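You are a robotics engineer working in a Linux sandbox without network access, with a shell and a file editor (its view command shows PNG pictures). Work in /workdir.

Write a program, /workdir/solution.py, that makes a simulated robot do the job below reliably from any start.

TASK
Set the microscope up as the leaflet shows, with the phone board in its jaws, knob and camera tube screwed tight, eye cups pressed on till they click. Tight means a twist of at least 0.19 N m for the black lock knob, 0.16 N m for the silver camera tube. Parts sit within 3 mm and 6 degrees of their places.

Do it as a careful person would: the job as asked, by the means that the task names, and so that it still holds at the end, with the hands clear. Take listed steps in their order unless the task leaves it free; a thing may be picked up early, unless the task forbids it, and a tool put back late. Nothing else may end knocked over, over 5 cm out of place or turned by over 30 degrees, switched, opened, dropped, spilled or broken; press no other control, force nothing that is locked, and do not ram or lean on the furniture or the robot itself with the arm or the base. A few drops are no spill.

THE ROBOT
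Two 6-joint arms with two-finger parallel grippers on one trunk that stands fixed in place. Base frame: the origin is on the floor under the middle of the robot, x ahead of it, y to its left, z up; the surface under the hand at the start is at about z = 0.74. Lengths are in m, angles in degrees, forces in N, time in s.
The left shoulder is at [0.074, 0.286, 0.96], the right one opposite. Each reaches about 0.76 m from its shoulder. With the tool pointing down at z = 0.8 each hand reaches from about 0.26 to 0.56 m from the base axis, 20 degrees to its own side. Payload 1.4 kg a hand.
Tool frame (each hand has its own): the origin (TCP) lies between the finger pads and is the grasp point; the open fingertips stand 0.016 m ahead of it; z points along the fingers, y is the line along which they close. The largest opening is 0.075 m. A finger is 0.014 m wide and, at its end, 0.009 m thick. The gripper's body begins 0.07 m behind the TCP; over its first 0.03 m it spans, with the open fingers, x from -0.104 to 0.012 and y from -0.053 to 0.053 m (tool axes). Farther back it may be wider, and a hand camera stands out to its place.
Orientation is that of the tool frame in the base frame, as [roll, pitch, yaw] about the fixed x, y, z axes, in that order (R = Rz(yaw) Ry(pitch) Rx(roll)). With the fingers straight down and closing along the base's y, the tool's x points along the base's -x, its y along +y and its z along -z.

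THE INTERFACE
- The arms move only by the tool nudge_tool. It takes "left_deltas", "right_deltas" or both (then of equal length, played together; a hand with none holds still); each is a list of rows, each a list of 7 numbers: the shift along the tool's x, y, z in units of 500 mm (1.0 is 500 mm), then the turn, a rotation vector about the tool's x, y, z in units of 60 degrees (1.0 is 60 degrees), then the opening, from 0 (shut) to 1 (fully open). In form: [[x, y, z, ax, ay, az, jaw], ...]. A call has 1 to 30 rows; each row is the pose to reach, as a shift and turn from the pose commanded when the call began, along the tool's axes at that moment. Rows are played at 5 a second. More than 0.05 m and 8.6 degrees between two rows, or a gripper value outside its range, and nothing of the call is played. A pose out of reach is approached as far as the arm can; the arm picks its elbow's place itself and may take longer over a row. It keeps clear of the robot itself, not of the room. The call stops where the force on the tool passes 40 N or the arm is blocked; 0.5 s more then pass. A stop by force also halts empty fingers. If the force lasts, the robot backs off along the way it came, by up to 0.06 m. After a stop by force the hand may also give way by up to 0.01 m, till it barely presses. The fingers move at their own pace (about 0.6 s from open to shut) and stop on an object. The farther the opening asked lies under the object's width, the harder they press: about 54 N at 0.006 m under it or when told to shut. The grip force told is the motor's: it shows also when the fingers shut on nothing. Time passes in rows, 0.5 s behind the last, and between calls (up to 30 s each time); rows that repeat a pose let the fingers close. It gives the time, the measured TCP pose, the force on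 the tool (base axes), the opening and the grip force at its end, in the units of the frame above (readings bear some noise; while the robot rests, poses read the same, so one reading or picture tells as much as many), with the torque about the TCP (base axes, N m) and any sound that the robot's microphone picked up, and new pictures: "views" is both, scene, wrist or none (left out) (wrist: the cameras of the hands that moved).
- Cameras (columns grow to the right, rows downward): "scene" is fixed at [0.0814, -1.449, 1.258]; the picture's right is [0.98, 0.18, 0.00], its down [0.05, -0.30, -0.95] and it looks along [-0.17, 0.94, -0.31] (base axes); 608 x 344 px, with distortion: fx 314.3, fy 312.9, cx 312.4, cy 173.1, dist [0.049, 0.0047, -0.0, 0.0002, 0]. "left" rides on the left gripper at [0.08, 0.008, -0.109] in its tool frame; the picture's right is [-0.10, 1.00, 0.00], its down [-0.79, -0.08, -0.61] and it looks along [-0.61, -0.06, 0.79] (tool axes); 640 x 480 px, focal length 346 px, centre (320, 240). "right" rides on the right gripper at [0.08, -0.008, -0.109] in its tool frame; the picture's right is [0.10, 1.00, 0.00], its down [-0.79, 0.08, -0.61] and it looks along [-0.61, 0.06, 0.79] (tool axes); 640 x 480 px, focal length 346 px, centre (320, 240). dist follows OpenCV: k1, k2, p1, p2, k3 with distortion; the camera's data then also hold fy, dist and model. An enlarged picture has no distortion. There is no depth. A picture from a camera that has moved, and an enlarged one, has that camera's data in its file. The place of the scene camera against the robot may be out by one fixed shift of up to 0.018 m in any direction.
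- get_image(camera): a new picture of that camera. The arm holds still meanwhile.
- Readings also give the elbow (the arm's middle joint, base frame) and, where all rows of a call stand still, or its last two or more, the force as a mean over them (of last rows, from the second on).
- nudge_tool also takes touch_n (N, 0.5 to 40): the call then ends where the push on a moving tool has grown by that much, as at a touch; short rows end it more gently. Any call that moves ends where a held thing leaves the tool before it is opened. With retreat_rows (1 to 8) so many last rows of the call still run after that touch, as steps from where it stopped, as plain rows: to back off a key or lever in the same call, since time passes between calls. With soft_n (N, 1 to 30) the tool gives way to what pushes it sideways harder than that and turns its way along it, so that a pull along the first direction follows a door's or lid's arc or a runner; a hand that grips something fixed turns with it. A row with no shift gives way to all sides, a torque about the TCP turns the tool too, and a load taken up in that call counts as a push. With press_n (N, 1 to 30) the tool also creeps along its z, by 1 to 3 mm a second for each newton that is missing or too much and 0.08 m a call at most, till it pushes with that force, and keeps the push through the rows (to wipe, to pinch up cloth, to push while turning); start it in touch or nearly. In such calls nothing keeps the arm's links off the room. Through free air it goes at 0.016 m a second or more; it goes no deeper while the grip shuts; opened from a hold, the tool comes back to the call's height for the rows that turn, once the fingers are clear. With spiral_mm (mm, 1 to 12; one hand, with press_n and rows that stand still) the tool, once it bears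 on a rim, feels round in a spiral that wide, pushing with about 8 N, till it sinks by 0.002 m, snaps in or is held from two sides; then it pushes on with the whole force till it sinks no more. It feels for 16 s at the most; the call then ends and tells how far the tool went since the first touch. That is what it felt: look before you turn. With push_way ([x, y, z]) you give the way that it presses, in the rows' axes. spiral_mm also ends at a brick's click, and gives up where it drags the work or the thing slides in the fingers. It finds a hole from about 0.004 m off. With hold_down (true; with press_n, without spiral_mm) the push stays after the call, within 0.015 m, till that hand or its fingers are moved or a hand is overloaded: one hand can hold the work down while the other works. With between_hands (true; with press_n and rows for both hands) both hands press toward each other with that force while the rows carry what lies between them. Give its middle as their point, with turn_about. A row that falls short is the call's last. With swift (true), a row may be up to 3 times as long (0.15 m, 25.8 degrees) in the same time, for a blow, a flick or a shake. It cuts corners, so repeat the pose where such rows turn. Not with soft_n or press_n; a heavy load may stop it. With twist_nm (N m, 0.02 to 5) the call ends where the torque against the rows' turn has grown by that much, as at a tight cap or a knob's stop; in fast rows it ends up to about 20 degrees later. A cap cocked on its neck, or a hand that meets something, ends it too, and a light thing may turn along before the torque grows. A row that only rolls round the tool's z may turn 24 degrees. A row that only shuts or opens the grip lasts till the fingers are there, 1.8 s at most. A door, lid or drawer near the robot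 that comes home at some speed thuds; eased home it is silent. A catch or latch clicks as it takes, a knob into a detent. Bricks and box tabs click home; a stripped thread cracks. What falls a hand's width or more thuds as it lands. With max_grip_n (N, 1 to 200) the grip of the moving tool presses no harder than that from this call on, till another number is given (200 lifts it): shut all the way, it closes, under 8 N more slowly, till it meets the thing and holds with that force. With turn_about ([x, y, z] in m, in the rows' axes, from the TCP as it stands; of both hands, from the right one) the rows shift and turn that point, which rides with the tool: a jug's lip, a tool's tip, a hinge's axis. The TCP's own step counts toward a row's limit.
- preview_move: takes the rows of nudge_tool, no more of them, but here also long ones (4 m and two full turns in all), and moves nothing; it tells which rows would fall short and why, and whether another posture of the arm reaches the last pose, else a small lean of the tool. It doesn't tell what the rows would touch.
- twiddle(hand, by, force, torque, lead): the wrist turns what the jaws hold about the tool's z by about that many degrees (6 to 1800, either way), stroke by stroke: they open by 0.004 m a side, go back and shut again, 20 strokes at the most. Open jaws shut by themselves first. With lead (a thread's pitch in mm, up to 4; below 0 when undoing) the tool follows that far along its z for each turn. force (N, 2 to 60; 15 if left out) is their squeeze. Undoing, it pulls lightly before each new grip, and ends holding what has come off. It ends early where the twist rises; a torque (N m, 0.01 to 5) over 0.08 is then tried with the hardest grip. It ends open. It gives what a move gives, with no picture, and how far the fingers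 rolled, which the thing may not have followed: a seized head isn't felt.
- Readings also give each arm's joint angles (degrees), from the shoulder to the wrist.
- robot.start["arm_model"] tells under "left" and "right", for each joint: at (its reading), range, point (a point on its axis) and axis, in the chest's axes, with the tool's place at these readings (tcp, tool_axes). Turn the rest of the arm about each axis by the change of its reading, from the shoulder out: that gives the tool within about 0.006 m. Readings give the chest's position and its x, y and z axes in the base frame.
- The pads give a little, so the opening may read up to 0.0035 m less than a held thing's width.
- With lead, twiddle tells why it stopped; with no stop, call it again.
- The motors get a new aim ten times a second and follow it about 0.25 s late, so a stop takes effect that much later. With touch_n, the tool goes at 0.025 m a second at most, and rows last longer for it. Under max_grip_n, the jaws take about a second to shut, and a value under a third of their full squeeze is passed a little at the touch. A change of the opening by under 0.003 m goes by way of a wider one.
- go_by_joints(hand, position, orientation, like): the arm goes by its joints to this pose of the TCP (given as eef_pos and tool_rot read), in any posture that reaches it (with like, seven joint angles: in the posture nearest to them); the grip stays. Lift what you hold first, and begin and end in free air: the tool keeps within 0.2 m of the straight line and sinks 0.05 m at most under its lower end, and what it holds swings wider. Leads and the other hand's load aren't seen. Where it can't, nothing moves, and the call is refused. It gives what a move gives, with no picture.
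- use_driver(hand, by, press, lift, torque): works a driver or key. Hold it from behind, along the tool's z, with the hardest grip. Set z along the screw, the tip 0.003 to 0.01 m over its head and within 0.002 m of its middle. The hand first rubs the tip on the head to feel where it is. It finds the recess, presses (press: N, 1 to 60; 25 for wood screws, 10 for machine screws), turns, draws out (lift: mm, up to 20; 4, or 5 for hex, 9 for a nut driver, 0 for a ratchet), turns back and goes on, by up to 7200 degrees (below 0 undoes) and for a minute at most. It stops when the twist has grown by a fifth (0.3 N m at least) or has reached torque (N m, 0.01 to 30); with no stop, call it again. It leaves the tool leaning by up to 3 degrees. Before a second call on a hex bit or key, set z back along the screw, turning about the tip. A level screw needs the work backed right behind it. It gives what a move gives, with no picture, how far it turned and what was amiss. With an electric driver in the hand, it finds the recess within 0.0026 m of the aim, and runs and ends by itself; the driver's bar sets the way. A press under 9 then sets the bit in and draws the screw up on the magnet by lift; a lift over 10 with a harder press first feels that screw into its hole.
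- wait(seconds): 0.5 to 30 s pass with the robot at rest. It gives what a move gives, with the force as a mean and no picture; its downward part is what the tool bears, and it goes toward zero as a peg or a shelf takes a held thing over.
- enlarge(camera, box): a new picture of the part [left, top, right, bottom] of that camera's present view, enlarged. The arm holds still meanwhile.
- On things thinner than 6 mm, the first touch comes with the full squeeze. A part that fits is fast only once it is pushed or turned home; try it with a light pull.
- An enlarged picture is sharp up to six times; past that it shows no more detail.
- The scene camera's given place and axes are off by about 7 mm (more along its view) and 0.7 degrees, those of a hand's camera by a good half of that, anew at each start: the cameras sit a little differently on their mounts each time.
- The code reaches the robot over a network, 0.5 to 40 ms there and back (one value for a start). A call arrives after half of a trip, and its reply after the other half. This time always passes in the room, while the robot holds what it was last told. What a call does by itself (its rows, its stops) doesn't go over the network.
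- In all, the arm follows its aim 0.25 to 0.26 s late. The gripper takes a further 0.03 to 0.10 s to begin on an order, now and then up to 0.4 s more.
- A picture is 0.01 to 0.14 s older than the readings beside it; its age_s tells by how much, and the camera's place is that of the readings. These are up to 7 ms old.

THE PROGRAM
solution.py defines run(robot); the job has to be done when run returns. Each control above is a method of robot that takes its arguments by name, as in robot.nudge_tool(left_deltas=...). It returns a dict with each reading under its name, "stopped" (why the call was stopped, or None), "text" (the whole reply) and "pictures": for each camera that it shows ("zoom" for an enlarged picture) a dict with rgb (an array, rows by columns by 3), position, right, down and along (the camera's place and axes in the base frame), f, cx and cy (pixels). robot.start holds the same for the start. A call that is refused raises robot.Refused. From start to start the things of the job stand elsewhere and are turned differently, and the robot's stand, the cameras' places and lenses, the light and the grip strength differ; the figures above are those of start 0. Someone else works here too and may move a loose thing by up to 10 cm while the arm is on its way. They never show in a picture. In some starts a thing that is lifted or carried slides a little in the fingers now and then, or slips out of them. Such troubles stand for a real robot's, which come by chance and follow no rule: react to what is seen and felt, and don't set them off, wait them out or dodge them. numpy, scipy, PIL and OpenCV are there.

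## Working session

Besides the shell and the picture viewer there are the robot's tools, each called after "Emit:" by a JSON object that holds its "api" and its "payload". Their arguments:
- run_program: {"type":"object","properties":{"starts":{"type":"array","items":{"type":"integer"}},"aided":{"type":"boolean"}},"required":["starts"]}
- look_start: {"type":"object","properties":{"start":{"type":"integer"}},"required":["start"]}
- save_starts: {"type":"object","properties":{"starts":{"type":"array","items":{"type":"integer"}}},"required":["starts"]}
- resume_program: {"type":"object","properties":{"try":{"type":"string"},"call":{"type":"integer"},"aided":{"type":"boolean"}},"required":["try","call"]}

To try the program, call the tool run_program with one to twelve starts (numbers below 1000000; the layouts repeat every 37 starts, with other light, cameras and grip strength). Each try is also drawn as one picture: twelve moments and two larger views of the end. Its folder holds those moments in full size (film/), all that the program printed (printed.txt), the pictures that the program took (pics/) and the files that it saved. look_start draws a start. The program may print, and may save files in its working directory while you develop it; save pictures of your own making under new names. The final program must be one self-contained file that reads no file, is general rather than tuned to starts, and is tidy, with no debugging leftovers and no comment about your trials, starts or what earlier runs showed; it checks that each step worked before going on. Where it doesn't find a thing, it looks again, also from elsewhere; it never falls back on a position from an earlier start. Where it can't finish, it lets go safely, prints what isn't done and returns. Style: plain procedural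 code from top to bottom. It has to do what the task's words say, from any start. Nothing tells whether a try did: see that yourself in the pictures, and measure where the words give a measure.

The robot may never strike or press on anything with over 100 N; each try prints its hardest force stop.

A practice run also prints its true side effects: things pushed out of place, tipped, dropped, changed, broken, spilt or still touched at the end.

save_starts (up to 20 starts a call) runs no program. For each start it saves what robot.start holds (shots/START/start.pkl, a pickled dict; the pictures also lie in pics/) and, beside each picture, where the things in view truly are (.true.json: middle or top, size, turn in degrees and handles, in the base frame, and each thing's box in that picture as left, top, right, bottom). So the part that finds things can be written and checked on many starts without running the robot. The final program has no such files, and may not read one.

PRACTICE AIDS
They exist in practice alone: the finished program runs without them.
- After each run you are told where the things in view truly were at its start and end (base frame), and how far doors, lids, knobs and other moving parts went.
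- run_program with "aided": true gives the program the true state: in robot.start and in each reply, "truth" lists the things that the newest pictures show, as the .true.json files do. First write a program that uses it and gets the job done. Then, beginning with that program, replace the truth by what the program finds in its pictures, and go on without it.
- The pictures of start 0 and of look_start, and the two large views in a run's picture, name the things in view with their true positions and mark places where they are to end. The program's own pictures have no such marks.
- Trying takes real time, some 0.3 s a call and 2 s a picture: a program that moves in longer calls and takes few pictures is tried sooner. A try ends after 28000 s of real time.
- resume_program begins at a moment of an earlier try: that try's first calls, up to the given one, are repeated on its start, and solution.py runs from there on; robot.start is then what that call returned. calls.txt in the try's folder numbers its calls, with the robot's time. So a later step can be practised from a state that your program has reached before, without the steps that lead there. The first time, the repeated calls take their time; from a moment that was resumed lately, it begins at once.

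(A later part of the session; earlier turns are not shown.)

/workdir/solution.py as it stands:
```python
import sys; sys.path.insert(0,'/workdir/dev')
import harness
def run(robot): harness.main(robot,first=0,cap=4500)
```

```bash
cd /workdir; cat src/70_plan.py
```

```text
# ----------------------------------------------------------------------------------------------
# Planning: room for the arm, ways through the air, grasps, and stops on the way to change the grip
# ----------------------------------------------------------------------------------------------

OPENING = 0.075
PARK = np.array([-62.0, -38.0, 135.0, 22.0, 90.0, 0.0])
TRUNK = [block(132, 422, 0, 852, "black"), drum(42, 835, 1700, "black", mm(-30))] + \
    [drum(57, 835, 1015, "black", mm(48, y)) for y in (300, -300)]
# Rows of balls (x, y, z, radius, the finger that it goes with) round the left hand, which the robot keeps off its trunk.
GUARD_BALLS = np.vstack([np.linspace((110, -9, -123, 28, 0), (108, 26, -124, 28, 0), 3)] + [
    np.linspace(*ends, 4) * [1, side, 1, 1, side] for side in (1, -1) for ends in (
        ((-65, 10, -86, 81, 0), (-31, 11, -77, 81, 0)), ((-67, 37, -117, 54, 0), (-20, 36, -117, 54, 0)),
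        ((-9, 1, 22, 37, 1), (7, 27, -62, 37, 1)), ((-87, 19, -53, 48, 1), (-1, 14, -24, 48, 1)))])
# Balls (link, x, y, z, radius) that enclose the arm, the gripper's body and the camera.
ARM_BALLS = [(1, 0, 0, z, 55) for z in (130, 200, 264)] + [(2, x, 0, 60, 50) for x in (60, 120, 180, 245)] + \
    [(4, 0, 0, z, 42) for z in (0, 35)] + [(6, -44, 0, z, 40) for z in (-130, -105)] + \
    [(6, x, y, -82, 24) for x in (-84, -58, -32, -7) for y in (-38, -13, 13, 38)] + \
    [(6, x, y, -66, 6) for x in (-101, 9) for y in (-54, 54)] + [(6, 80, 0, -114, 28), (6, 50, 0, -122, 20), (6, 20, 0, -125, 20)]
# The room that a finger takes up: at each z of the tool, how far back along x it reaches and how thick it is.
FINGER_STEPS = ((16.3, -7, 7), (10, -7, 8), (4.6, -36, 9), (-4, -36, 9), (-13.3, -51, 15), (-23, -51, 16), (-33.7, -74, 21), (-48, -88, 22), (-60, -88, 22))
# Where the fingers may close on a thing: a pose between them whose y is the line of closing, the width and a price.
ACROSS = turn("z", 90)
GRIPS = {
    "plate": [(mm(z=8), 56, 0)],
    "jaw": [(mm(-3, 0, 19), 46, 0), (mm(3, 0, 20), 46, 0.4), (mm(z=15.5) @ ACROSS, 20, 0.2), (mm(-3, 0, 23) @ ACROSS, 14, 0.6)],
    "board": [(mm(-2, 0, 1.5), 36, 0), (mm(-5, 0, 4), 35.5, 7)],
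    "lamp": [(mm(z=z) @ line, 18, 0) for z in (38, 29) for line in (mm(), ACROSS)] + [(LAMP_HEAD @ mm(z=-7), 16, 0.8)],
    "column": [(mm(z=z) @ line, width, price) for z, price in ((122, 0), (85, 0.2)) for line, width in ((mm(), 24), (ACROSS, 30))],
    "sleeve": [(mm(z=36), 40, 0), (mm(z=36) @ ACROSS, 46, 0)],
    "arm": [(mm(z=38), 40.2, 0)] + [(mm(0, y, 11) @ ACROSS, 30, price) for y, price in ((-33, 0.3), (-38, 0.3), (-49, 1.5), (-58, 3))],
    "knob": [(mm(z=13), 36.6, 0)],
    "body": [(mm(0, y, z) @ ACROSS, 56, 0.025 * y) for y, z in ((0, 72), (10, 72), (22, 72), (29, 76))],
    "tube": [(mm(z=21), 33.8, 0)],
    "camera": [(mm(z=41), 42, 0)],
    "eyepiece": [(mm(z=38), 30, 0)],
    "cup": [(mm(z=11), 34, 0)],
}
BACK_OFF = 0.045
NEVER = 1e3
# A way to have a thing at a station: with which hand and grasp, whether that is the present hold, and if its room is checked.
LINK = np.dtype([("stop", int), ("hand", int), ("grasp", int), ("tool", float, (4, 4)), ("width", float), ("opening", float),
                 ("price", float), ("held", bool), ("skewed", bool), ("sure", bool)])


def reading_for(world, hand, tools):
    """The joint readings at which the tool truly has these poses."""
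    q = joints_for(hand, inverse(seat_of(world, hand)) @ tools)
    return q - joint_errors(world, hand, np.median(q.reshape(-1, 6), 0))


def frames_at(world, hand, q):
    """The true frames of the links and the tool at these joint readings."""
    return seat_of(world, hand) @ np.array(link_frames(hand, q + joint_errors(world, hand, np.median(q.reshape(-1, 6), 0))))


def held_by(world, hand):
    return next((thing for thing in world["things"] if thing["on"] == hand), None)


def loose_width(width):
    return np.minimum(width + 0.016, OPENING)


@functools.cache
def finger_points():
    """Points on the skin of the shut fingers, and to which side each goes as they open."""
    points = np.array([(x, y, z) for z, back, thick in FINGER_STEPS for y in (0.6, thick)
                       for x in np.linspace(back, 6.5, int((6.5 - back) / 15) + 2)]) * MM
    return np.vstack([points, points * [1, -1, 1]]), np.repeat([[0, 0.5, 0], [0, -0.5, 0]], len(points), 0)


def hand_balls(widths):
    """Centres in the tool's frame and radii of all that moves with the tool, at each of these openings."""
    points, sides = finger_points()
    balls = np.array([b[1:] for b in ARM_BALLS if b[0] == 6]) * MM
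    centres = np.vstack([points, balls[:, :3]]) + np.reshape(widths, (-1, 1, 1)) * np.vstack([sides, 0 * balls[:, :3]])
    return centres, np.r_[np.clip(-0.06 * points[:, 2], 0, 0.003), balls[:, 3] + 0.003]


def arm_balls(frames, widths, carried=None):
    """Centres in the base frame and radii for the whole arm, with points of a carried thing, in many postures."""
    centres, radii = hand_balls(widths)
    links = [b for b in ARM_BALLS if b[0] < 6]
    parts = [apply(frames[b[0]], np.array([b[1:4]]) * MM) for b in links] + [apply(frames[6], centres)]
    radii = np.r_[[b[4] * MM + 0.005 for b in links], radii]
    if carried is not None:
        parts.append(apply(frames[6], carried))
        radii = np.r_[radii, np.zeros(len(carried))]
    return np.concatenate(parts, 1), radii


def trunk_room(hand, q, widths):
    """How far the hand keeps out of the zone round the trunk that the robot does not let it enter."""
    tools = forward(hand, q)
    room, some = np.full(len(q), 0.1), np.flatnonzero(tools[:, 0, 3] < 0.4)
    centres = GUARD_BALLS[:, :3] * MM + np.broadcast_to(widths, len(q))[some, None, None] * np.outer(GUARD_BALLS[:, 4], [0, 0.5, 0])
    distances = solid_distance({"solids": [piece["solid"] for piece in TRUNK]}, apply(tools[some], centres * [1, SIDE[hand], 1]))
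    room[some] = (distances - GUARD_BALLS[:, 3] * MM).min(1, initial=0.1)
    return room


def rooms_at(world, hand, q, widths, without=None, carried=None, far=0.04, other_at=PARK):
    """How far, in each of many postures, the arm keeps from the things, from the lowest height allowed and from the trunk."""
    centres, radii = arm_balls(frames_at(world, hand, q), widths, carried)
    spots, sizes = centres.reshape(-1, 3), np.tile(radii, len(q))
    room = np.full(len(spots), far)
    low, high = np.float32(spots.T - sizes - far), np.float32(spots.T + sizes + far)

    def within(points, margin=0.0):
        (x0, y0, _), (x1, y1, z1) = np.float32(points.min(0) - margin), np.float32(points.max(0) + margin)
        return np.flatnonzero((low[2] < z1) & (high[0] > x0) & (low[0] < x1) & (high[1] > y0) & (low[1] < y1))

    others, other_radii = arm_balls(frames_at(world, HANDS[hand == "left"], other_at[None]), OPENING)
    near = within(others[0], 0.11)
    for centre, size in zip(others[0, other_radii > 0.03], other_radii[other_radii > 0.03]) if len(near) else ():
        room[near] = np.minimum(room[near], norm(spots[near] - centre) - sizes[near] - size - 0.05)
    for thing in present(world):
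        if thing is not without and thing["on"] not in HANDS:
            at, shape = place_of(world, thing), thing["shape"]
            near = within(apply(at, shape["corners"]))
            if len(near):
                room[near] = np.minimum(room[near], solid_distance(shape, apply(inverse(at), spots[near])) - sizes[near])
    trunk = trunk_room(hand, q, widths)
    return np.c_[room.reshape(len(q), -1).min(1), (centres[..., 2] - radii).min(1) - world["floor"], np.where(trunk > 0, 3 * trunk, trunk)]


def room_at(*where, **options):
    return rooms_at(*where, **options).min(1)


def carried_points(world, hand):
    thing = held_by(world, hand)
    return thing and apply(thing["at"], thing["shape"]["skin"][:150])


def rows_between(hand, a, b, step=0.03, angle=6.5):
    """Postures on the straight line in joint space from one posture to another, a row's length apart."""
    tools = forward(hand, np.linspace(a, b, 13))
    steps = inverse(tools[:-1]) @ tools[1:]
    count = 12 * max(norm(steps[:, :3, 3]).max() / step, angle_of(steps).max() / angle)
    return np.linspace(a, b, int(count) + 2)[1:]


def find_route(world, hand, goal):
    """Rows from the present posture to the goal by way of two raised postures, with as much room as can be had."""
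    start, width, carried = world[hand]["read"], world[hand]["width"], carried_points(world, hand)
    width = max(width, world[hand]["jaw"] * OPENING)
    room_for = functools.partial(rooms_at, world, hand, widths=width, carried=carried, other_at=world[HANDS[hand == "left"]]["read"])
    ends = room_for(np.array([start, goal]))
    tips = forward(hand, np.array([start, goal]))[:, :3, 3]

    def leg(a, b):
        if np.abs(a - b).max() < 0.01:
            return 0.0
        q = rows_between(hand, a, b, 0.012, 4)
        gone = norm(forward(hand, q)[:, None, :3, 3] - tips)
        room = room_for(q)
        wanted = np.minimum((ends - 0.002 + 0.25 * gone[..., None]).min(1), 0.035)
        return len(q) + 4e3 * max((wanted - room).max(), 0) + NEVER * (room < np.minimum(wanted, 0.008) - 0.003).any()

    usual = np.array([(0, -up, fold, up - fold, 0, 0) for up, fold in
                      ((0, 0), (5, 0), (12, 0), (25, 0), (40, 15), (65, 30), (0, -15), (-10, -40))])
    varied = np.random.default_rng(0).normal([0, -8, -18, 10, 0, 0], [12, 14, 18, 20, 15, 25], (32, 6))
    best = (NEVER, None)
    for lifts in (usual, np.vstack([usual, varied])):
        outs, ins = (np.clip(q + lifts, np.minimum(JOINT_LOW + 4, q), np.maximum(JOINT_HIGH - 4, q)) for q in (start, goal))
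        firsts, lasts = [leg(start, q) for q in outs], [leg(q, goal) for q in ins]
        for least, i, j in sorted((firsts[i] + lasts[j], i, j) for i in range(len(lifts)) for j in range(len(lifts)))[:150]:
            if least + len(rows_between(hand, outs[i], ins[j], 0.012, 4)) < best[0]:
                best = min(best, (least + leg(outs[i], ins[j]), [start, outs[i], ins[j], goal]), key=lambda pair: pair[0])
        if best[1]:
            return np.vstack([goal[None][:0]] + [rows_between(hand, a, b) for a, b in zip(best[1], best[1][1:]) if np.abs(a - b).max() > 0.01])
    return None


def own_room(shape, tools, openings, backs):
    """How far the hand keeps from a thing at tool poses in the thing's frame, and so far back from them."""
    centres, radii = hand_balls(openings)
    radii[:len(finger_points()[0])] = 0
    return np.min([(solid_distance(shape, apply(tools @ shift(z=-back), centres)) - radii).min(1) for back in backs], 0)


@functools.cache
def grasps_of(kind):
    """Tool poses in a thing's frame at which the hand can hold it, with their widths and prices."""
    tools, widths, prices = [], [], []
    for grip, width, price in GRIPS[kind]:
        for flip in (0, 180)[:1 + (KINDS[kind][1] == 1)]:
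            for short, extra in ((0, 0), (5, 0.15), (9, 0.4), (11.5, 0.7), (13.5, 1.2)):
                tools.append(grip @ turn("z", flip) @ turn("y", np.arange(0, 360, 7.5)) @ mm(z=-short))
                widths += [width * MM] * 48
                prices += [price + extra] * 48
    tools, widths, prices = np.concatenate(tools), np.array(widths), np.array(prices)
    room = own_room(shape_of(kind), tools, loose_width(widths), (0, 0.015, 0.03))
    free = (own_room(shape_of(kind), tools, widths, [0]) > 0) & (room > 0.0035)
    return tools[free], widths[free], (prices + np.maximum(1.4 - 200 * room, 0))[free]


def station(at, host=None, travel=0.0, way=UP, toll=0.0, twist=0):
    """A place to leave a thing: its pose, what it goes into, how deep, the way out, a price, and a turn due there."""
    return {"at": at, "host": host, "travel": travel, "way": way, "toll": toll, "twist": twist}


def posture_price(world, hand, tools, mass, least_slack):
    """A price for tool poses by how near they bring the arm to its limits and how far they lean under this load."""
    q = reading_for(world, hand, tools)
    slack = slack_of(q)
    price = 3 / np.maximum(slack, 0.5) + 0.6 * (1 + tools[..., 2, 2]) + 0.012 * np.maximum(55 - q[..., 2], 0)
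    strain = mass * norm(tools[..., :2, 2])
    price += 10 * strain ** 2 + NEVER * (strain > 0.46)
    for failed in world[hand]["failures"]:
        price += 5 * np.exp(-(norm(q - failed) / 12) ** 2) + np.exp(-(norm(q - failed) / 40) ** 2)
    return np.where(slack > least_slack, price, NEVER)


def within_reach(world, thing, **fields):
    """Makes links of these tool poses, for each hand those that it can reach."""
    links, found = np.zeros(len(fields["tool"]), LINK), []
    for name, values in fields.items():
        links[name] = values
    for h, hand in enumerate(HANDS):
        some = links[norm(links["tool"][:, :3, 3] - shoulder_of(hand)[:3, 3]) < 0.8]
        if len(some):
            some["hand"] = h
            some["price"] += posture_price(world, hand, some["tool"], KINDS[thing["kind"]][2], np.where(some["held"], 1.5, 3.5))
            found.append(some[some["price"] < NEVER])
    return found


def links_at(world, thing, stops, first, grasps, widths):
    """All ways in which a hand can reach the thing at the stations from the first on, if only the table were there.

    Where it has to go into something, it costs more if its foot is out of the camera's sight."""
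    if len(stops) == first:
        return []
    poses = np.array([stop["at"] for stop in stops[first:]])[:, None] @ likenesses(thing["kind"])
    levels, which = np.unique(poses[..., 2, :].reshape(-1, 4).round(4), axis=0, return_inverse=True)
    heights = np.einsum("li,gij->lgj", levels, grasps)
    centres, radii = hand_balls(widths + 0.008)
    lowest = (np.einsum("lgi,gbi->lgb", heights[..., :3], centres) - radii).min(2) + heights[..., 3]
    spot, grasp = np.nonzero(((lowest > TABLE - 0.002) & (heights[..., 2] < 0.2))[which.ravel()])
    stop, width = first + spot // poses.shape[1], widths[grasp]
    hosted = np.array([each["host"] is not None for each in stops])[stop]
    feet = inverse(grasps @ mount_of(world, "left"))[grasp, :3, 3]
    return within_reach(world, thing, stop=stop, grasp=grasp, tool=poses.reshape(-1, 4, 4)[spot] @ grasps[grasp], width=width,
                        price=4.0 * hosted * (np.abs(feet[:, 1]) > 0.6 * feet[:, 2]),
                        opening=np.where(hosted, width + 0.008, loose_width(width)),
                        held=(thing["on"] in HANDS) & (grasp == len(grasps) - 1))


def over_table(tools, widths):
    """Whether the hand clears the table at these tool poses."""
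    centres, radii = hand_balls(0)
    spread = np.r_[np.ones(len(finger_points()[0])), np.zeros(len(radii) - len(finger_points()[0]))] * np.sign(centres[0, :, 1])
    lowest = tools[:, 2, :3] @ centres[0].T + np.outer(tools[:, 2, 1] * widths / 2, spread) - radii
    return lowest.min(1) + tools[:, 2, 3] > TABLE + 0.0015


def skewed_links(world, thing, grasps, widths, count=40000):
    """Ways to take a thing that lies awkwardly: the fingers come a little aside or askew, and square it as they shut."""
< truncated lines 263-276 >
...tial=0, where=between)
    tools = tools @ mm(y=(low + high) / 2)
    links["tool"], links["opening"] = at @ tools, np.maximum((high - low) * MM, links["width"]) + 2 * margin * MM
    links["price"] += 6 / margin
    return links[(links["opening"] <= OPENING) & (own_room(shape, tools, links["opening"], (0, 0.015)) > 0.0025)]


def room_prices(world, thing, hand, stops, links):
    """Prices for how tight it is for the hand to come to these links' poses, to grip or let go, and to leave.

    What is still ahead needs room to spare, since the thing will not lie just as planned."""
    outs = np.array([stops[k]["way"] * (stops[k]["travel"] + 0.02) for k in links["stop"]])
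    twists = np.array([stops[k]["twist"] for k in links["stop"]])
    tools, widths, wide, lenience = links["tool"], links["width"], links["opening"], 0.002 * links["held"] + 0.0005 * (links["stop"] == 0)
    moves = [(tools, wide, 0.0015), (tools, widths - 0.0015, 0.0012), (pose(None, outs) @ tools, widths, 0.005),
             (tools @ shift(z=-BACK_OFF), wide, 0.005)]
    if twists.any():
        seats = np.array([stops[k]["at"] for k in links["stop"]])
        moves.append((seats @ turn("z", -twists) @ inverse(seats) @ tools, wide, 0.0015))
    prices = 4 * np.clip(1 - trunk_room(hand, reading_for(world, hand, tools), wide) / 0.012, 0, 1)
    narrow = np.zeros(len(links), bool)
    for poses, openings, least in moves:
        some = np.flatnonzero(prices < NEVER)
        if len(some):
            q = reading_for(world, hand, poses[some])
            room = room_at(world, hand, q, openings[some], thing, far=0.012) + lenience[some]
            prices[some] += np.where((room > least) & (slack_of(q) > 2 - 600 * lenience[some]), 0.002 / np.maximum(room, 0.001) - 1 / 6, NEVER)
            narrow[some] |= (room < least + 0.001) | (slack_of(q) < 4.5)
    return np.maximum(prices, 0) + 4 * narrow * (lenience == 0)


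def room_round(world, thing, points):
    """How far points are from all things on the bench but this one."""
    room = np.full(points.shape[:-1], 0.15)
    for other in present(world):
        if other is not thing and other["on"] not in HANDS:
            room = np.minimum(room, solid_distance(other["shape"], apply(inverse(place_of(world, other)), points.reshape(-1, 3))).reshape(room.shape))
    return room


def unease(places):
    """How awkward places are for the arms: near the trunk, or far from both shoulders."""
    reach = np.minimum(*(norm(places[..., :2] - shoulder_of(hand)[:2, 3]) for hand in HANDS))
    return np.maximum(0.33 - places[..., 0], 0) + np.maximum(reach - 0.44, 0)


def free_spots(world, thing, count):
    """Roomy and handy places on the table, and some on the tray."""
    spots = np.stack(np.meshgrid(np.arange(0.26, 0.62, 0.015), np.arange(world["right end"], 0.48, 0.015), [TABLE + 0.003]), -1).reshape(-1, 3)
    spots = spots[table_room(world, spots) > min(thing["shape"]["radius"], 0.045) + 0.025]
    radius, room, chosen = thing["shape"]["radius"], room_round(world, thing, spots), []
    worth = np.where(room > 0.5 * radius + 0.012, np.minimum(room, radius + 0.05) - 0.4 * unease(spots), -np.inf)
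    while len(chosen) < count and worth.max() > -1:
        chosen.append([*spots[worth.argmax(), :2], TABLE])
        worth[norm(spots - chosen[-1]) < 0.08] = -np.inf
    on_tray = [(x, y, 21) for x in (-50, 50) for y in (-42, 44)] if radius < 0.055 else [(0, -40, 21), (0, 40, 21)]
    return chosen + [spot for tray in present(world, "tray") for spot in apply(tray["at"], np.array(on_tray) * MM)]


def resting_stations(world, thing, count=7):
    """Where a thing can be set down to take it anew: on free table, on the tray or in one of its holes, or on its stand."""
    kind, shape, stops = thing["kind"], thing["shape"], []
    spots, lay = free_spots(world, thing, count), thing["taken"]["station"]["at"] if thing["on"] in HANDS else place_of(world, thing)
    for rest, firmness in zip(*rest_poses(kind)):
        if spots and (kind in TOP_HEAVY or rest[2, 2] > 0.999 or (lay[2, 2] < 0.8 and firmness > 5)):
            spins = turn("z", np.arange(0, 360 / (KINDS[kind][1] if abs(rest[2, 2]) > 0.999 else 1), 30))
            poses = (pose(None, spots)[:, None] @ spins @ rest).reshape(-1, 4, 4)
            room = room_round(world, thing, apply(shift(z=0.007) @ poses, shape["skin"][:80])).min(1)
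            stops += [station(at, toll=2 + 10 / (firmness + 2) + 0.5 * (at[2, 3] - rest[2, 3] > TABLE + 0.01)) for at in poses[room > 0.005]]
    for tray in present(world, "tray"):
        for kinds, at, _, foot in TRAY_HOLES:
            seat = tray["at"] @ mm(*at, foot + 5)
            if kind in kinds and kind == "lamp" and room_round(world, thing, apply(seat, [[0, 0, 0.04], [0, 0, 0.06]])).min() > 0.025:
                stops += [station(seat @ turn("z", spin), tray, (16 - foot) * MM, toll=4.5) for spin in (0, 90, 180, 270)]
    for stand in present(world, "stand") if kind == "board" else ():
        stops += [station(stand["at"] @ mm(z=STAND_HEIGHT) @ turn("z", spin), toll=3) for spin in range(0, 360, 15)]
    for stop, before in itertools.product(stops, thing["left at"]):
        stop["toll"] += 4 * (norm(stop["at"][:3, 3] - before[:3, 3]) < 0.03 and angle_of(inverse(before) @ stop["at"]) < 20)
    return stops


def without_parts(world, *kept):
    """The world as it would be if the loose parts, but for these, were not there."""
    return dict(world, things=[t for t in world["things"] if t["fitted"] or t["kind"] not in GRIPS or any(t is k for k in kept)])


def least_prices(links, holds, at_stops, at_holds, tolls, grip_prices):
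    """Spreads prices from stations to holds and from holds to stations; tolls are due on the way through either."""
    for _ in range(5):
        np.minimum.at(at_holds, holds, (at_stops + tolls)[links["stop"]] + links["price"])
        np.minimum.at(at_stops, links["stop"], (at_holds + grip_prices)[holds] + links["price"])
    return at_stops, at_holds


def cheapest_chain(world, thing, stops, ends, links, grip_prices, pushy):
    """The cheapest chain of stations and holds that leads to one of the stations 1 to ends.

    Only links that may matter are checked for room. Gives the links that are left, those of the chain and its price."""
    held, prices, batch = thing["on"] in HANDS, np.tile(grip_prices, 2), 60
    tolls = np.array([stop["toll"] * (k > ends) for k, stop in enumerate(stops)])
    while True:
        k, holds = links["stop"], links["hand"] * len(grip_prices) + links["grasp"]
        from_stops, from_holds, to_stops, to_holds = (np.full(n, NEVER) for n in (len(stops), len(prices)) * 2)
        from_stops[0], from_holds[holds[links["held"]]], to_stops[1:1 + ends] = NEVER * held, 0, 0
        least_prices(links, holds, from_stops, from_holds, tolls, prices)
        least_prices(links, holds, to_stops, to_holds, tolls, prices)
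        taking, leaving = from_stops[k] + to_holds[holds], from_holds[holds] + to_stops[k]
        totals = links["price"] + tolls[k] + prices[holds] + np.minimum(taking, leaving)
        order = np.argsort(totals)[:(totals < NEVER).sum()]
        starts = order[links["held"][order] if held else k[order] == 0]
        if not len(starts):
            return links, None, NEVER
        chain = np.r_[starts[0], np.flatnonzero(totals < totals[starts[0]] + 1e-6)]
        if links["sure"][chain].all():
            return links, links[chain], totals[starts[0]]
        unsure, batch = order[~links["sure"][order]], min(2 * batch, 1000)
        unsure = np.r_[unsure[k[unsure] <= ends][:batch], unsure[k[unsure] > ends][:batch // 2]]
        for h, hand in enumerate(HANDS):
            if len(some := unsure[links["hand"][unsure] == h]):
                extra = room_prices(world, thing, hand, stops, links[some])
                if pushy and (extra >= NEVER).any():
                    extra[extra >= NEVER] = 8 + room_prices(without_parts(world), thing, hand, stops, links[some[extra >= NEVER]])
                links["price"][some] += extra
        links["sure"][unsure] = True
        links = links[links["price"] < NEVER]


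def next_move(world, thing, goals, pushy=False):
    """What to do next to bring a thing to one of the goals: hand, station, tool pose and so on, or None.

    Stops on the way, and then skewed grips, are thought of only if there is no good way without them.
    A pushy plan takes it that loose parts can be moved out of its way."""
    grasps, widths, grip_prices = grasps_of(thing["kind"])
    held = thing["on"] in HANDS
    if held:
        grasps, widths, grip_prices = np.vstack([grasps, inverse(thing["at"])[None]]), np.r_[widths, thing["width"]], np.r_[grip_prices, 0]
    stops, links = [station(place_of(world, thing), travel=thing["sunk"])] + goals, np.zeros(0, LINK)
    for stage, good_enough in enumerate((5, 17, NEVER)):
        first = len(stops) * stage
        if stage == 1:
            stops += resting_stations(world, thing)
        if stage < 2:
            links = np.concatenate([links, *links_at(world, thing, stops, max(first, held), grasps, widths)])
        elif not held:
            links = np.concatenate([links, skewed_links(world, thing, grasps, widths)])
        links = links[~links["held"] | (links["hand"] == (thing["on"] == "right"))]
        links, chain, price = cheapest_chain(world, thing, stops, len(goals), links, grip_prices, pushy)
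        if price < good_enough + 9 * pushy and chain is not None:
            link = chain[0]
            squares = stops[link["stop"]]["at"] @ likenesses(thing["kind"]) @ grasps[link["grasp"]]
            return {"hand": HANDS[link["hand"]], "station": stops[link["stop"]], "price": price, "chain": chain, "stops": stops,
                    "square": squares[angle_of(inverse(link["tool"]) @ squares).argmin()],
                    **{name: link[name] for name in ("tool", "width", "opening", "skewed")}}
    return None


def shove_ways(world, thing):
    """The shifts over the table that are free for a thing, and how much room and ease it gains by each."""
    at = place_of(world, thing)
    points, centre = apply(at, thing["shape"]["skin"][:120]), apply(at, thing["shape"]["centre"])
    ways = (turn("z", np.arange(0, 360, 15.0))[:, None, :3, 0] * np.array([[0.025], [0.045], [0.07], [0.11]])).reshape(-1, 3)
    paths = shift(*np.moveaxis(ways[:, None] * np.linspace(0, 1, 7)[:, None], -1, 0))
    room, ends = room_round(world, thing, apply(paths, points + 0.004 * UP)), centre + ways
    gain = np.minimum(room[:, -1], 0.045).mean(1) - 0.5 * unease(ends) - 0.05 * norm(ways) + world["dice"].normal(0, 0.002, len(ways))
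    gain -= np.minimum(room[0, 0], 0.045).mean() - 0.5 * unease(centre)
    room = room.min(2)
    free = (gain > -0.008) & (room.min(1) > np.minimum(room[:, 0], 0.002) - 0.002) & (ends[:, 1] > min(centre[1], world["right end"])) & \
        (table_room(world, ends) > min(table_room(world, centre) - 0.005, 0.05)) & (ends[:, 0] > min(centre[0] - 0.005, 0.28))
    return ways[free], gain[free]


def poses_beside(world, thing, hand, count=30000):
    """Tool poses at which the shut fingers can come down close beside a thing; leans that reach it are tried more often."""
    shape, at, rng = thing["shape"], place_of(world, thing), world["dice"]
    points, spins = apply(at, shape["skin"]), turn("z", rng.uniform(0, 360, (3, count)))
    tools = spins[1] @ turn("y", 180 - rng.uniform(0, 55, count)) @ spins[2]
    for _ in range(3):
        tips = rng.choice(points, count) + spins[0, :, :3, 0] * rng.uniform(0.009, 0.028, (count, 1))
        tips[:, 2] = np.clip(tips[:, 2] - 0.005, points[:, 2].min() + 0.005, points[:, 2].min() + 0.02)
        leans = rng.choice(tools, count)[:, :3, :3] @ Rotation.from_rotvec(rng.normal(0, 0.07, (count, 3))).as_matrix()
        tools = pose(leans, tips) @ mm(z=-14)
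        q = reading_for(world, hand, tools)
        free = (slack_of(q) > 3) & over_table(tools, 0)
        free[free] = trunk_room(hand, q[free], 0.0) > 0.001
        if not len(tools := tools[free][:4000]):
            break
    for up, least in ((0, 0.002), (0.012, 0.002), (0.04, 0.008)):
        if len(tools):
            raised = shift(z=up) @ tools
            q, gap = reading_for(world, hand, raised), own_room(shape, inverse(at) @ raised, 0, [0])
            tools = tools[(gap > 0.003) & (up + 0.008 > gap * (up == 0)) & (slack_of(q) > 3) & (room_at(world, hand, q, 0.0, thing, far=0.01) > least)]
    return tools[:500]


def best_shove(world, thing):
    """A hand, a tool pose and a shift with which the shut fingers push a thing to a better place; or None."""
    shape, at, (ways, gains) = thing["shape"], place_of(world, thing), shove_ways(world, thing)
    best = (NEVER, None)
    for hand in HANDS if len(ways) else ():
        if not len(tools := poses_beside(world, thing, hand)):
            continue
        bites = np.array([own_room(shape, inverse(at) @ pose(None, 0.011 * unit(way)) @ tools, 0, [0]) for way in ways])
        way, tool = np.nonzero(bites < -0.002)
        off_centre = np.abs(np.cross(apply(tools[tool], [0, 0, 0.012]) - apply(at, shape["centre"]), unit(ways[way]))[:, 2])
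        prices = 100 * (off_centre - gains[way]) + posture_price(world, hand, tools, 0, 3)[tool] / 2
        for some in np.array_split(np.argsort(prices)[:6000], 10) if len(prices) >= 10 else ():
            for part, up, least in ((1, 0, 0.001), (0.66, 0, 0.001), (0.33, 0, 0.001), (1, 0.04, 0.005)):
                if len(some := some[prices[some] < best[0]]):
                    q = reading_for(world, hand, pose(None, part * ways[way[some]] + up * UP) @ tools[tool[some]])
                    some = some[(slack_of(q) > 3) & (room_at(world, hand, q, 0.0, thing, far=0.01) > least)]
            if len(some):
                best = prices[some[0]], (hand, tools[tool[some[0]]], ways[way[some[0]]])
    return best[1]


def bearing(hand, place):
    way = place - shoulder_of(hand)[:3, 3]
    return np.degrees(np.arctan2(way[1], way[0]))


def viewpoints(world, hand, target, distance, azimuth=None, tilt=20.0, roll=0.0):
    """Postures that show a point above the fingers in the hand's picture, the nearest to the wish first."""
    mount = mount_of(world, hand)
    azimuth = bearing(hand, target) if azimuth is None else azimuth
    far, around, lean, spin = (v.ravel() for v in np.meshgrid([1, 0.88, 0.76, 1.15], np.arange(-60, 61, 20.0),
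                                                              np.arange(-10, 66, 5.0), [-40, -20, 0, 20, 40]))
    cameras = pose(None, target) @ turn("z", azimuth + around) @ \
        turn("y", 180 - lean) @ turn("z", 90 + roll + spin) @ shift(z=-distance * far) @ turn("x", -20)
    q = reading_for(world, hand, cameras @ inverse(mount))
    price = 8 * np.abs(1 - far) + np.abs(around) / 40 + np.abs(lean - tilt) / 20 + np.abs(spin) / 40
    q = q[np.argsort(price)]
    return q[slack_of(q) > 3][:120]
```

```bash
cd /workdir; cat dev/lg.py; cat dev/st.py; python dev/st.py 044_start43 | tail -40
```

```text
"""lg.py RUN [from_call] [to_call] : compact log"""
import sys,re
L=open(f'/workdir/runs/{sys.argv[1]}/log.txt').read().split('\n'); a=int(sys.argv[2]) if len(sys.argv)>2 else 0; b=int(sys.argv[3]) if len(sys.argv)>3 else 1e9
out=[];last=None;n=0
for l in L:
    m=re.match(r'\[(\d+) (\d+)s\] +(.*)',l)
    if m: n=int(m[1]); t=m[3].replace('np.float64','').replace("'",'')
    if not a<=n<=b: continue
    if not m: out.append(l[:200]); continue
    k=t.split(' ')[0]
    if k in('twist','h','trim','line_up','jaws','grip') and out: 
        out[-1]+=(' '+t.split(' ',1)[1] if k==last and k in('twist','h') else ' | '+t)
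    else: out.append(f'{n} {t[:200]}')
    last=k
print('\n'.join(out))
import sys; sys.path.insert(0,'/workdir/dev')
from harness import *
for run in sys.argv[1:]:
    rec=pickle.load(open(f'runs/{run}/rec.pkl','rb')); out=[]
    for a,b in zip(rec,rec[1:]):
        if len(a[2])==4 and len(b[2])>12 and 0.03<a[7]<0.04 and abs(b[2][-1][5]-b[2][0][5])>60 and not a[4][0]: out.append(f'{b[0]}:{a[7]*1e3:.1f}>{b[7]*1e3:.1f}')
    print(run,' '.join(out[:26]))
044_start43 345:36.8>36.8 351:36.2>36.2 357:36.1>36.1 363:36.7>36.7 369:36.5>36.5 375:36.2>36.2 381:36.3>36.3 387:37.0>37.0 393:36.3>36.3 399:36.1>36.1 405:36.3>36.3 411:36.8>36.8 416:35.9>0.4 433:36.2>0.0 450:36.2>0.1 467:36.2>0.0 484:36.0>0.0 501:36.0>0.1 518:36.2>0.0 535:36.0>0.0 552:36.3>0.0 569:36.2>0.2 586:35.8>0.2 603:36.1>0.0 620:36.0>0.1 637:36.1>0.1
```

```bash
cd /workdir; cat dev/harness.py; cat dev/sim.py; cat dev/build.py; cat dev/stub.sh
```

```text
"""dev harness: execs src, logs to log.txt, saves states. CONFIG comes from solution.py"""
import sys, traceback, copy
sys.path.insert(0,'/workdir/dev')
import lib
from lib import *
G=lib.__dict__
class Capped(BaseException): pass
CAP=[1e9]
class Wrap:
    def __init__(s,r,n=0): s.r=r; s.n=n; s.start=r.start; s.Refused=r.Refused; s.last=None; s.truth={}; s.rec=[]
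    def __getattr__(s,k):
        f=getattr(s.r,k)
        def g(**kw):
            s.n+=1
            if time.time()-T0>CAP[0]: raise Capped()
            try: r=f(**kw)
            except s.r.Refused as e: say('REFUSED',k,str(e)[:200]); raise
            s.last=r
            for t in r.get('truth') or []: s.truth[t['name'],len([1 for u in r['truth'][:r['truth'].index(t)] if u['name']==t['name']])]=t
            if r.get('stopped'): say('STOPPED',r['stopped'][:90])
            far=[l for l in r['text'].split('\n') if 'out of reach' in l]
            if far: say('SHORT',far[0][40:200])
            snd=[l for l in r['text'].split('\n') if 'sound' in l.lower() or 'heard' in l.lower()]
            if snd: say('SOUND',snd)
            return r
        return g
R=None; T0=time.time()
def say(*a):
    with open('log.txt','a') as f: print(f"[{R.n if R else 0} {time.time()-T0:.0f}s]",*a,file=f)
def f1(v,k=1): return ' '.join(f'{x*k:.1f}' for x in np.ravel(v))
def f2(v,k=1): return ' '.join(f'{x*k:.2f}' for x in np.ravel(v))
def tw(t): return f1(t[:3],1e3)+' | '+f1(np.degrees(t[3:]))
def strip(w):
    w=dict(w); w['robot']=None; return w
def dump(w,name): pickle.dump((R.n if R else 0,strip(w)),open(name+'.pkl','wb'))
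def load(path,robot=None):
    if os.path.basename(path)[0]=='v':
        import show
        v,w=show.load_view(path.split('/')[-2],os.path.basename(path)[1:-4]); n=v['n']
        study(w,v,[t for t in w['things'] if t['on'] and not t['fitted']])
    else: n,w=pickle.load(open(path,'rb'))
    w['robot']=robot or type('R',(),{'Refused':KeyError}); w.setdefault('clicked',False); w.setdefault('leads',[]); w.setdefault('clock',0.); [(t.setdefault('score',1),t.setdefault('shoves',0),t.setdefault('left at',[]),t.setdefault('misses',0),t.setdefault('confirmed',False)) for t in w['things']]; w.setdefault('dice',np.random.default_rng(0))
    for t in w['things']: t['shape']=shape_of(t['kind'])
    if 'edge' not in w:
        w['edge']=(min(apply(place_of(w,t),t['shape']['points'])[:,0].min() for t in present(w))-.008,0); w['right end']=min(middle_of(w,t)[1] for t in present(w))-.01
    for h in HANDS:
        w[h]['adrift']=w[h]['adrift'] or np.abs(w[h]['read']-PARK).max()<5
        if np.ndim(w[h]['load'])==0: w[h].update(load=(w[h]['load'],0,0,0),droop=np.zeros(6))
    return n,w
def wrap(name,after=None,before=None):
    f=G[name]
    def g(*a,**k):
        if before: before(*a,**k)
        r=f(*a,**k)
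        if after: after(r,*a,**k)
        return r
    G[name]=g
def truth_err(w,t):
    T=[u for u in (R.last.get('truth') or []) if NAME.get(u['name'])==t['kind']]
    if not T: return ''
    d=min((middle_of(w,t)-u['centre'] for u in T),key=norm)
    return ' err '+f1(d,1e3)
def hooks():
    def b_study(w,v,first=(),others=True):
        if others and 'n' not in v:
            v['n']=R.n; ww=strip(w); ww['things']=None
            pickle.dump((dict(v,tones=None),copy.deepcopy([dict(t,shape=None,on=(t['on']['slot'] if isinstance(t['on'],dict) else t['on'])) for t in w['things']]),ww),open(f'v{R.n}.pkl','wb'))
    def a_study(fits,w,v,first=(),others=True):
        if not others and not len(first)==1 or 'n' not in v: return
        by={t['slot']:t for t in w['things']}
        say(' look',' ; '.join((by[s]['kind']+(' None' if f is None else f" {f['fit']:.2f}/{f['surprise']:.1f}"+(f" [{tw(f['moved'])}]{truth_err(w,by[s])}" if by[s] in first and (not by[s]['fitted'] and by[s]['kind']!='base') else truth_err(w,by[s]) if by[s]['kind']=='base' else ''))) for s,f in fits.items() if by[s] in first))
    wrap('study',a_study,b_study)
    def a_play(r,w,h,aims,**o):
        R.rec.append((R.n,h,np.array(aims),w[h]['read'],w[h]['load'],r[h+'_force'],r[h+'_wrist_torque'],w[h]['width']))
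        if np.abs(w[h]['read']-aims[-1]).max()>6 and not r['stopped']: say('FAR',f1(aims[-1]-w[h]['read']),r['stopped'])
    wrap('play',a_play)
    wrap('match',lambda r,v,sc,i,*a:i==0 and 'n' not in v and len(sc)>20 and 'paints' not in v and say(' grip',r and (f2(r['fit']),'slid',f1(r['slid']))))
    wrap('height_over',lambda r,*a:say(' h',f1(r,1e3)))
    wrap('line_up',lambda r,w,h,*a:say(' line_up miss',f2(r[1],1e3)))
    def a_follow(r,w,h,tools,*a,**k):
        if len(tools)>5 and angle_of(inverse(tools[0])@tools[4])>25 and not r['stopped']: return
        say(' follow',f1(norm(tools[-1][:3,3]-tools[0][:3,3]),1e3),'off(world)',f1(tool_of(w,h)[:3,3]-tools[-1][:3,3],1e3),'ang',f1(angle_of(inverse(tools[-1])@tool_of(w,h))),'F',f1(r[h+'_force']))
    wrap('follow',a_follow)
    wrap('trim',lambda r,w,h,t,j:say(' trim',f1(tool_of(w,h)[:3,3]-t[:3,3],1e3),'jolt',f1(np.max(j))))
    wrap('work_in',None,lambda *a:say(' work_in'))
    wrap('next_move',lambda r,w,t,g,*a,**k:say('MOVE',t['kind'],r and (r['hand'],round(r['price'],2),'goal' if any(r['station'] is x for x in g) else f1(r['station']['at'][:2,3],1e3)+' rest %d'%angle_between(r['station']['at'][:3,2],UP),'tilt',round(float(angle_between(r['tool'][:3,2],-UP))),f1(reading_for(w,r['hand'],r['tool'])))))
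    wrap('set_jaws',lambda r,w,h,*a,**k:sys._getframe(2).f_code.co_name!='screw_home' and say(' jaws',f1(w[h]['width'],1e3),f1(r[h+'_gripper_force'])))
    wrap('settle',lambda r,w,t,*a:say('FOUND',t['kind'],f1(middle_of(w,t),1e3),'tilt',round(float(angle_between(t['at'][:3,2],UP)))))
    wrap('twist_on',lambda r,*a:say(' twist',f2(r)))
    wrap('best_stroke',lambda r,w,*a:say('STROKE',r[0],len(r[1]),'tilt',round(float(angle_between(r[1][0][:3,2],-UP)))))
    wrap('put_aside',None,lambda w,t,*a:say('PUT ASIDE',t['kind'])); wrap('best_shove',lambda r,w,t:say('SHOVE',t['kind'],r and (r[0],f1(r[2],1e3)))); wrap('change_seats',lambda r,*a:say('SWAP',r)); wrap('release',None,lambda *a:say('RELEASE'))
    wrap('guesses_for',lambda r,w,v,k,reg,care:care>1 and say(' guesses',k,care,len(v),' '.join(f'{s:.2f}{"*" if g is None else ""}/{angle_between(f[:3,2],UP):.0f}' for s,g,f in sorted(r,key=lambda g:-g[0])[:5])))
    wrap('find_again',None,lambda w,t:say('FIND AGAIN',t['kind']))
    def b_search(w,views,kinds,*a,**k):
        if kinds is PARTS or len(kinds)==1 and kinds[0] in PARTS: pickle.dump(([{k:v[k] for k in('rgb','camera','f','centre','size','hand','width','q')} for v in views],strip(w)),open(f'search{R.n}.pkl','wb'))
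    wrap('search',None,b_search)
    G['print']=lambda *a:say('PRINT',*a)
def main(robot,state=None,first=0,last=99,extra=None,skip=(),cap=4300):
    global R
    CAP[0]=cap
    R=Wrap(robot); hooks()
    try:
        if state: R.n,w=load(state,R)
        else:
            w=new_world(R)
            try: G['survey'](w)
            except Trouble as e: say('FAILED survey',e); print('FAILED survey',e); w['floor']=TABLE; [t.update(lost=False,at=shift(2,2,0)) for t in w['things'] if t['lost'] and t['kind'] in PARTS]
            dump(w,'s0'); say('STATE s0 missing',[t['kind'] for t in w['things'] if t['lost']])
        for i,step in list(enumerate(STEPS))[first:last]:
            if i in skip: continue
            need={'board':'jaw','arm':'sleeve','knob':'arm'}.get(step[0],step[1])
            if need!='base' and not all(t['fitted'] for t in w['things'] if t['kind']==need): continue
            try: G['do_step'](w,*step); dump(w,f's{i+1}'); say(f'STATE s{i+1} after',step[0])
            except Exception as e:
                dump(w,f'f{i}'); say('FAILED',step[0],repr(e) if isinstance(e,Trouble) else traceback.format_exc()); print('FAILED',step[0],repr(e)[:80])
                w['floor']=TABLE
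                for t in w['things']:
                    if t['lost'] and t['kind']==step[0]: t.update(lost=False,on=None,at=shift(2,2,0))
                try: G['stand_clear'](w)
                except Exception: say(traceback.format_exc())
                dump(w,f's{i+1}'); say(f'STATE s{i+1} after failed',step[0])
        try: [G['travel'](w,h,PARK) for h in HANDS]
        except Trouble: pass
        if extra: extra(w)
    except Capped: say('CAPPED'); print('CAPPED'); dump(w,'capped')
    except Exception:
        say(traceback.format_exc()); print(traceback.format_exc()[-120:])
    pickle.dump(R.rec,open('rec.pkl','wb')); pickle.dump(R.truth,open('truth.pkl','wb'))
"""sim.py STATE.. : kinematic dry run of all steps (no pictures, no physics)"""
import sys; sys.path.insert(0,'/workdir/dev')
from harness import *
import harness
def install(seed=0,verbose=False):
    rng=np.random.default_rng(seed); S={'rows':0,'calls':0,'log':[],'want':0.,'strokes':0,'picks':0}
    G['SOFTNESS']=np.zeros(6); G['lag_of']=lambda w,h,q:np.zeros(6); G['learn_lag']=lambda *a:None; G['learn_droop']=lambda *a:None
    def note(*a):
        S['log'].append(' '.join(map(str,a)))
        if verbose: print(*a,flush=True)
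    def play(w,h,aims,**o):
        aims=np.vstack([*aims]); S['rows']+=len(aims); S['calls']+=1
        if (aims<JOINT_LOW-[50,0,20,0,15,0]).any() or (aims>JOINT_HIGH+[50,0,0,0,15,0]).any(): note('LIMIT',sys._getframe(2).f_code.co_name,f1(aims[slack_of(aims).argmin()]))
        w[h]['aim']=w[h]['read']=aims[-1]
        w[h]['width']=max(w[h]['jaw']*OPENING,S['want'] if w[h]['jaw']==0 else 0)
        return {'stopped':None}
    def jump(w,h,q): w[h].update(aim=q,read=q,adrift=False)
    G['play']=play; G['jump']=jump; G['press']=lambda w,*a:w.update(clicked=True)
    G['take_view']=lambda w,h:None
    def jiggle(w,t,a,b): 
        m=pose(None,middle_of(w,t)); t['at']=m@shift(*rng.normal(0,a*MM,2))@turn('z',rng.normal(0,b))@inverse(m)@t['at']
    def look_at(w,h,*things):
        for t in things:
            if not t['on']: jiggle(w,t,.7,1)
        return {'fit':1,'surprise':0,'length':100}
    G['look_at']=look_at
    def check_grip(w,t,*o,fresh=False):
        if fresh: t['at']=mm(rng.normal(0,.8),0,rng.normal(0,.8))@turn('y',rng.normal(0,1))@t['at']
        return True
    G['check_grip']=check_grip
    def rr(w,t,h,tool,opening): S['want']=GRIPS[t['kind']][0][1]*MM if t['kind'] in THREADS else S['want']
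    wrap('reach_round',None,rr)
    def pp(w,t,m):
        S['want']=m['width']
        if m['skewed']: note('skew',f1(angle_of(inverse(m['square'])@m['tool'])))
    wrap('pick_up',None,pp)
    def a_set(r,w,t,*a):
        if t['kind']!='board': t['at']=shift(z=floor_at(w,t['at'][None,:3,3])[0]-apply(t['at'],t['shape']['points'])[:,2].min())@t['at']
    wrap('set_down',a_set)
    def twist_on(w,h,r,seat): S['strokes']+=1; return float(S['strokes']%3==0 or sys._getframe(1).f_code.co_name=='tighten')
    G['twist_on']=twist_on
    def fa(w,t):
        if np.allclose(t['at'],np.eye(4)): raise Trouble('no way: unknown')
        t['lost']=False; jiggle(w,t,2,15)
    G['find_again']=fa
    def a_move(r,w,t,g,*a,**k):
        if verbose: sys.stdout.write(' '.join(map(str,(' MOVE',t['kind'],r and (r['hand'],round(float(r['price']),1),'goal' if any(r['station'] is x for x in g) else f1(r['station']['at'][:2,3],1e3),'tilt',round(float(angle_between(r['tool'][:3,2],-UP))),'rest',round(float(angle_between(r['station']['at'][:3,2],UP)))),f'{time.time()-S["t"]:.1f}s\n'))).replace("'",''))
    wrap('next_move',a_move,lambda *a,**k:S.update(t=time.time()))
    wrap('pick_up',lambda *a:S.update(picks=S['picks']+1))
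    wrap('shove',lambda r,w,t:note('SHOVE' if r else 'noshove',t['kind'],f1(middle_of(w,t)[:2],1e3))); wrap('change_seats',lambda r,*a:r and note('SWAP')); wrap('release',None,lambda *a:note('RELEASE'))
    wrap('put_aside',None,lambda w,t,*a:note('ASIDE',t['kind']))
    wrap('best_stroke',lambda r,w,t,*a:len(r[1])<20 and note('stroke',len(r[1]),'t%d'%angle_between(r[1][0][:3,2],-UP)))
    import builtins
    G['print']=lambda *a:note(str(a[0])[14:34])
    return S
def dry(w,S,steps=range(99),keep=None):
    out=[]
    for i,step in enumerate(STEPS):
        n=S['picks']; S['log'].clear(); t0=time.time()
        if keep and steps==range(99): dump(w,f'/workdir/tmp/{keep}_{i}')
        if i in steps:
            try: G['do_step'](w,*step)
            except Trouble as e: S['log'].append('FAILED'); dump(w,f'/workdir/tmp/{keep}_f{i}')
        for t in [t for t in w['things'] if t['kind']==step[0] and not t['fitted']]:
            host,seat=free_seats(w,*step[:3])[0]
            if step[0] in THREADS: seat=seat@mm(z=-THREADS[step[0]][1])
            put_thing(w,t,seat,spread_of(.1,.1,.1,.1),host); t['fitted']=True
            for h in HANDS: w[h].update(read=PARK,aim=PARK,load=NO_LOAD,jaw=1.,width=OPENING)
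        extra=S['picks']-n-1-(step[0] in PAIRS); dt=time.time()-t0
        if i in steps and (extra or S['log'] or dt>8): out.append(f"{step[0]}{'+%d'%extra if extra>0 else ''}{' %.0fs'%dt if dt>8 else ''}{' '+str(list(dict.fromkeys(S['log']))) if S['log'] else ''}".replace("'",''))
    return out
if __name__=='__main__':
    a=sys.argv[1:]; v=a[0]=='-v'; a=a[v:]; steps=range(99)
    if a[0].startswith('-s'): steps=eval('['+a[0][2:]+']'); a=a[1:]
    S=install(int(os.environ.get('SEED',0)),v)
    for run in a:
        w=load(f'/workdir/tmp/w{run}.pkl' if run.isdigit() else f'/workdir/runs/{run}/s0.pkl' if '.' not in run else run)[1]; t0=time.time(); S['rows']=S['calls']=0
        for h in HANDS: w[h]['aim']=w[h]['read']
        out=dry(w,S,steps,keep='dry'+run.split('start')[-1] if '.' not in run else None)
        print(run.split('start')[-1],f"{time.time()-t0:.0f}s rows {S['rows']} calls {S['calls']}:",'; '.join(out),flush=True)
"""build.py [out] : concatenates src into one file"""
import glob,sys
out=sys.argv[1] if len(sys.argv)>1 else '/workdir/solution.py'
open(out,'w').write(''.join(open(f).read() for f in sorted(glob.glob('/workdir/src/[0-9]*.py'))))
#!/bin/bash
# stub.sh "args" : dev solution
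printf "import sys; sys.path.insert(0,'/workdir/dev')\nimport harness\ndef run(robot): harness.main(robot,$1)\n" > /workdir/solution.py
```

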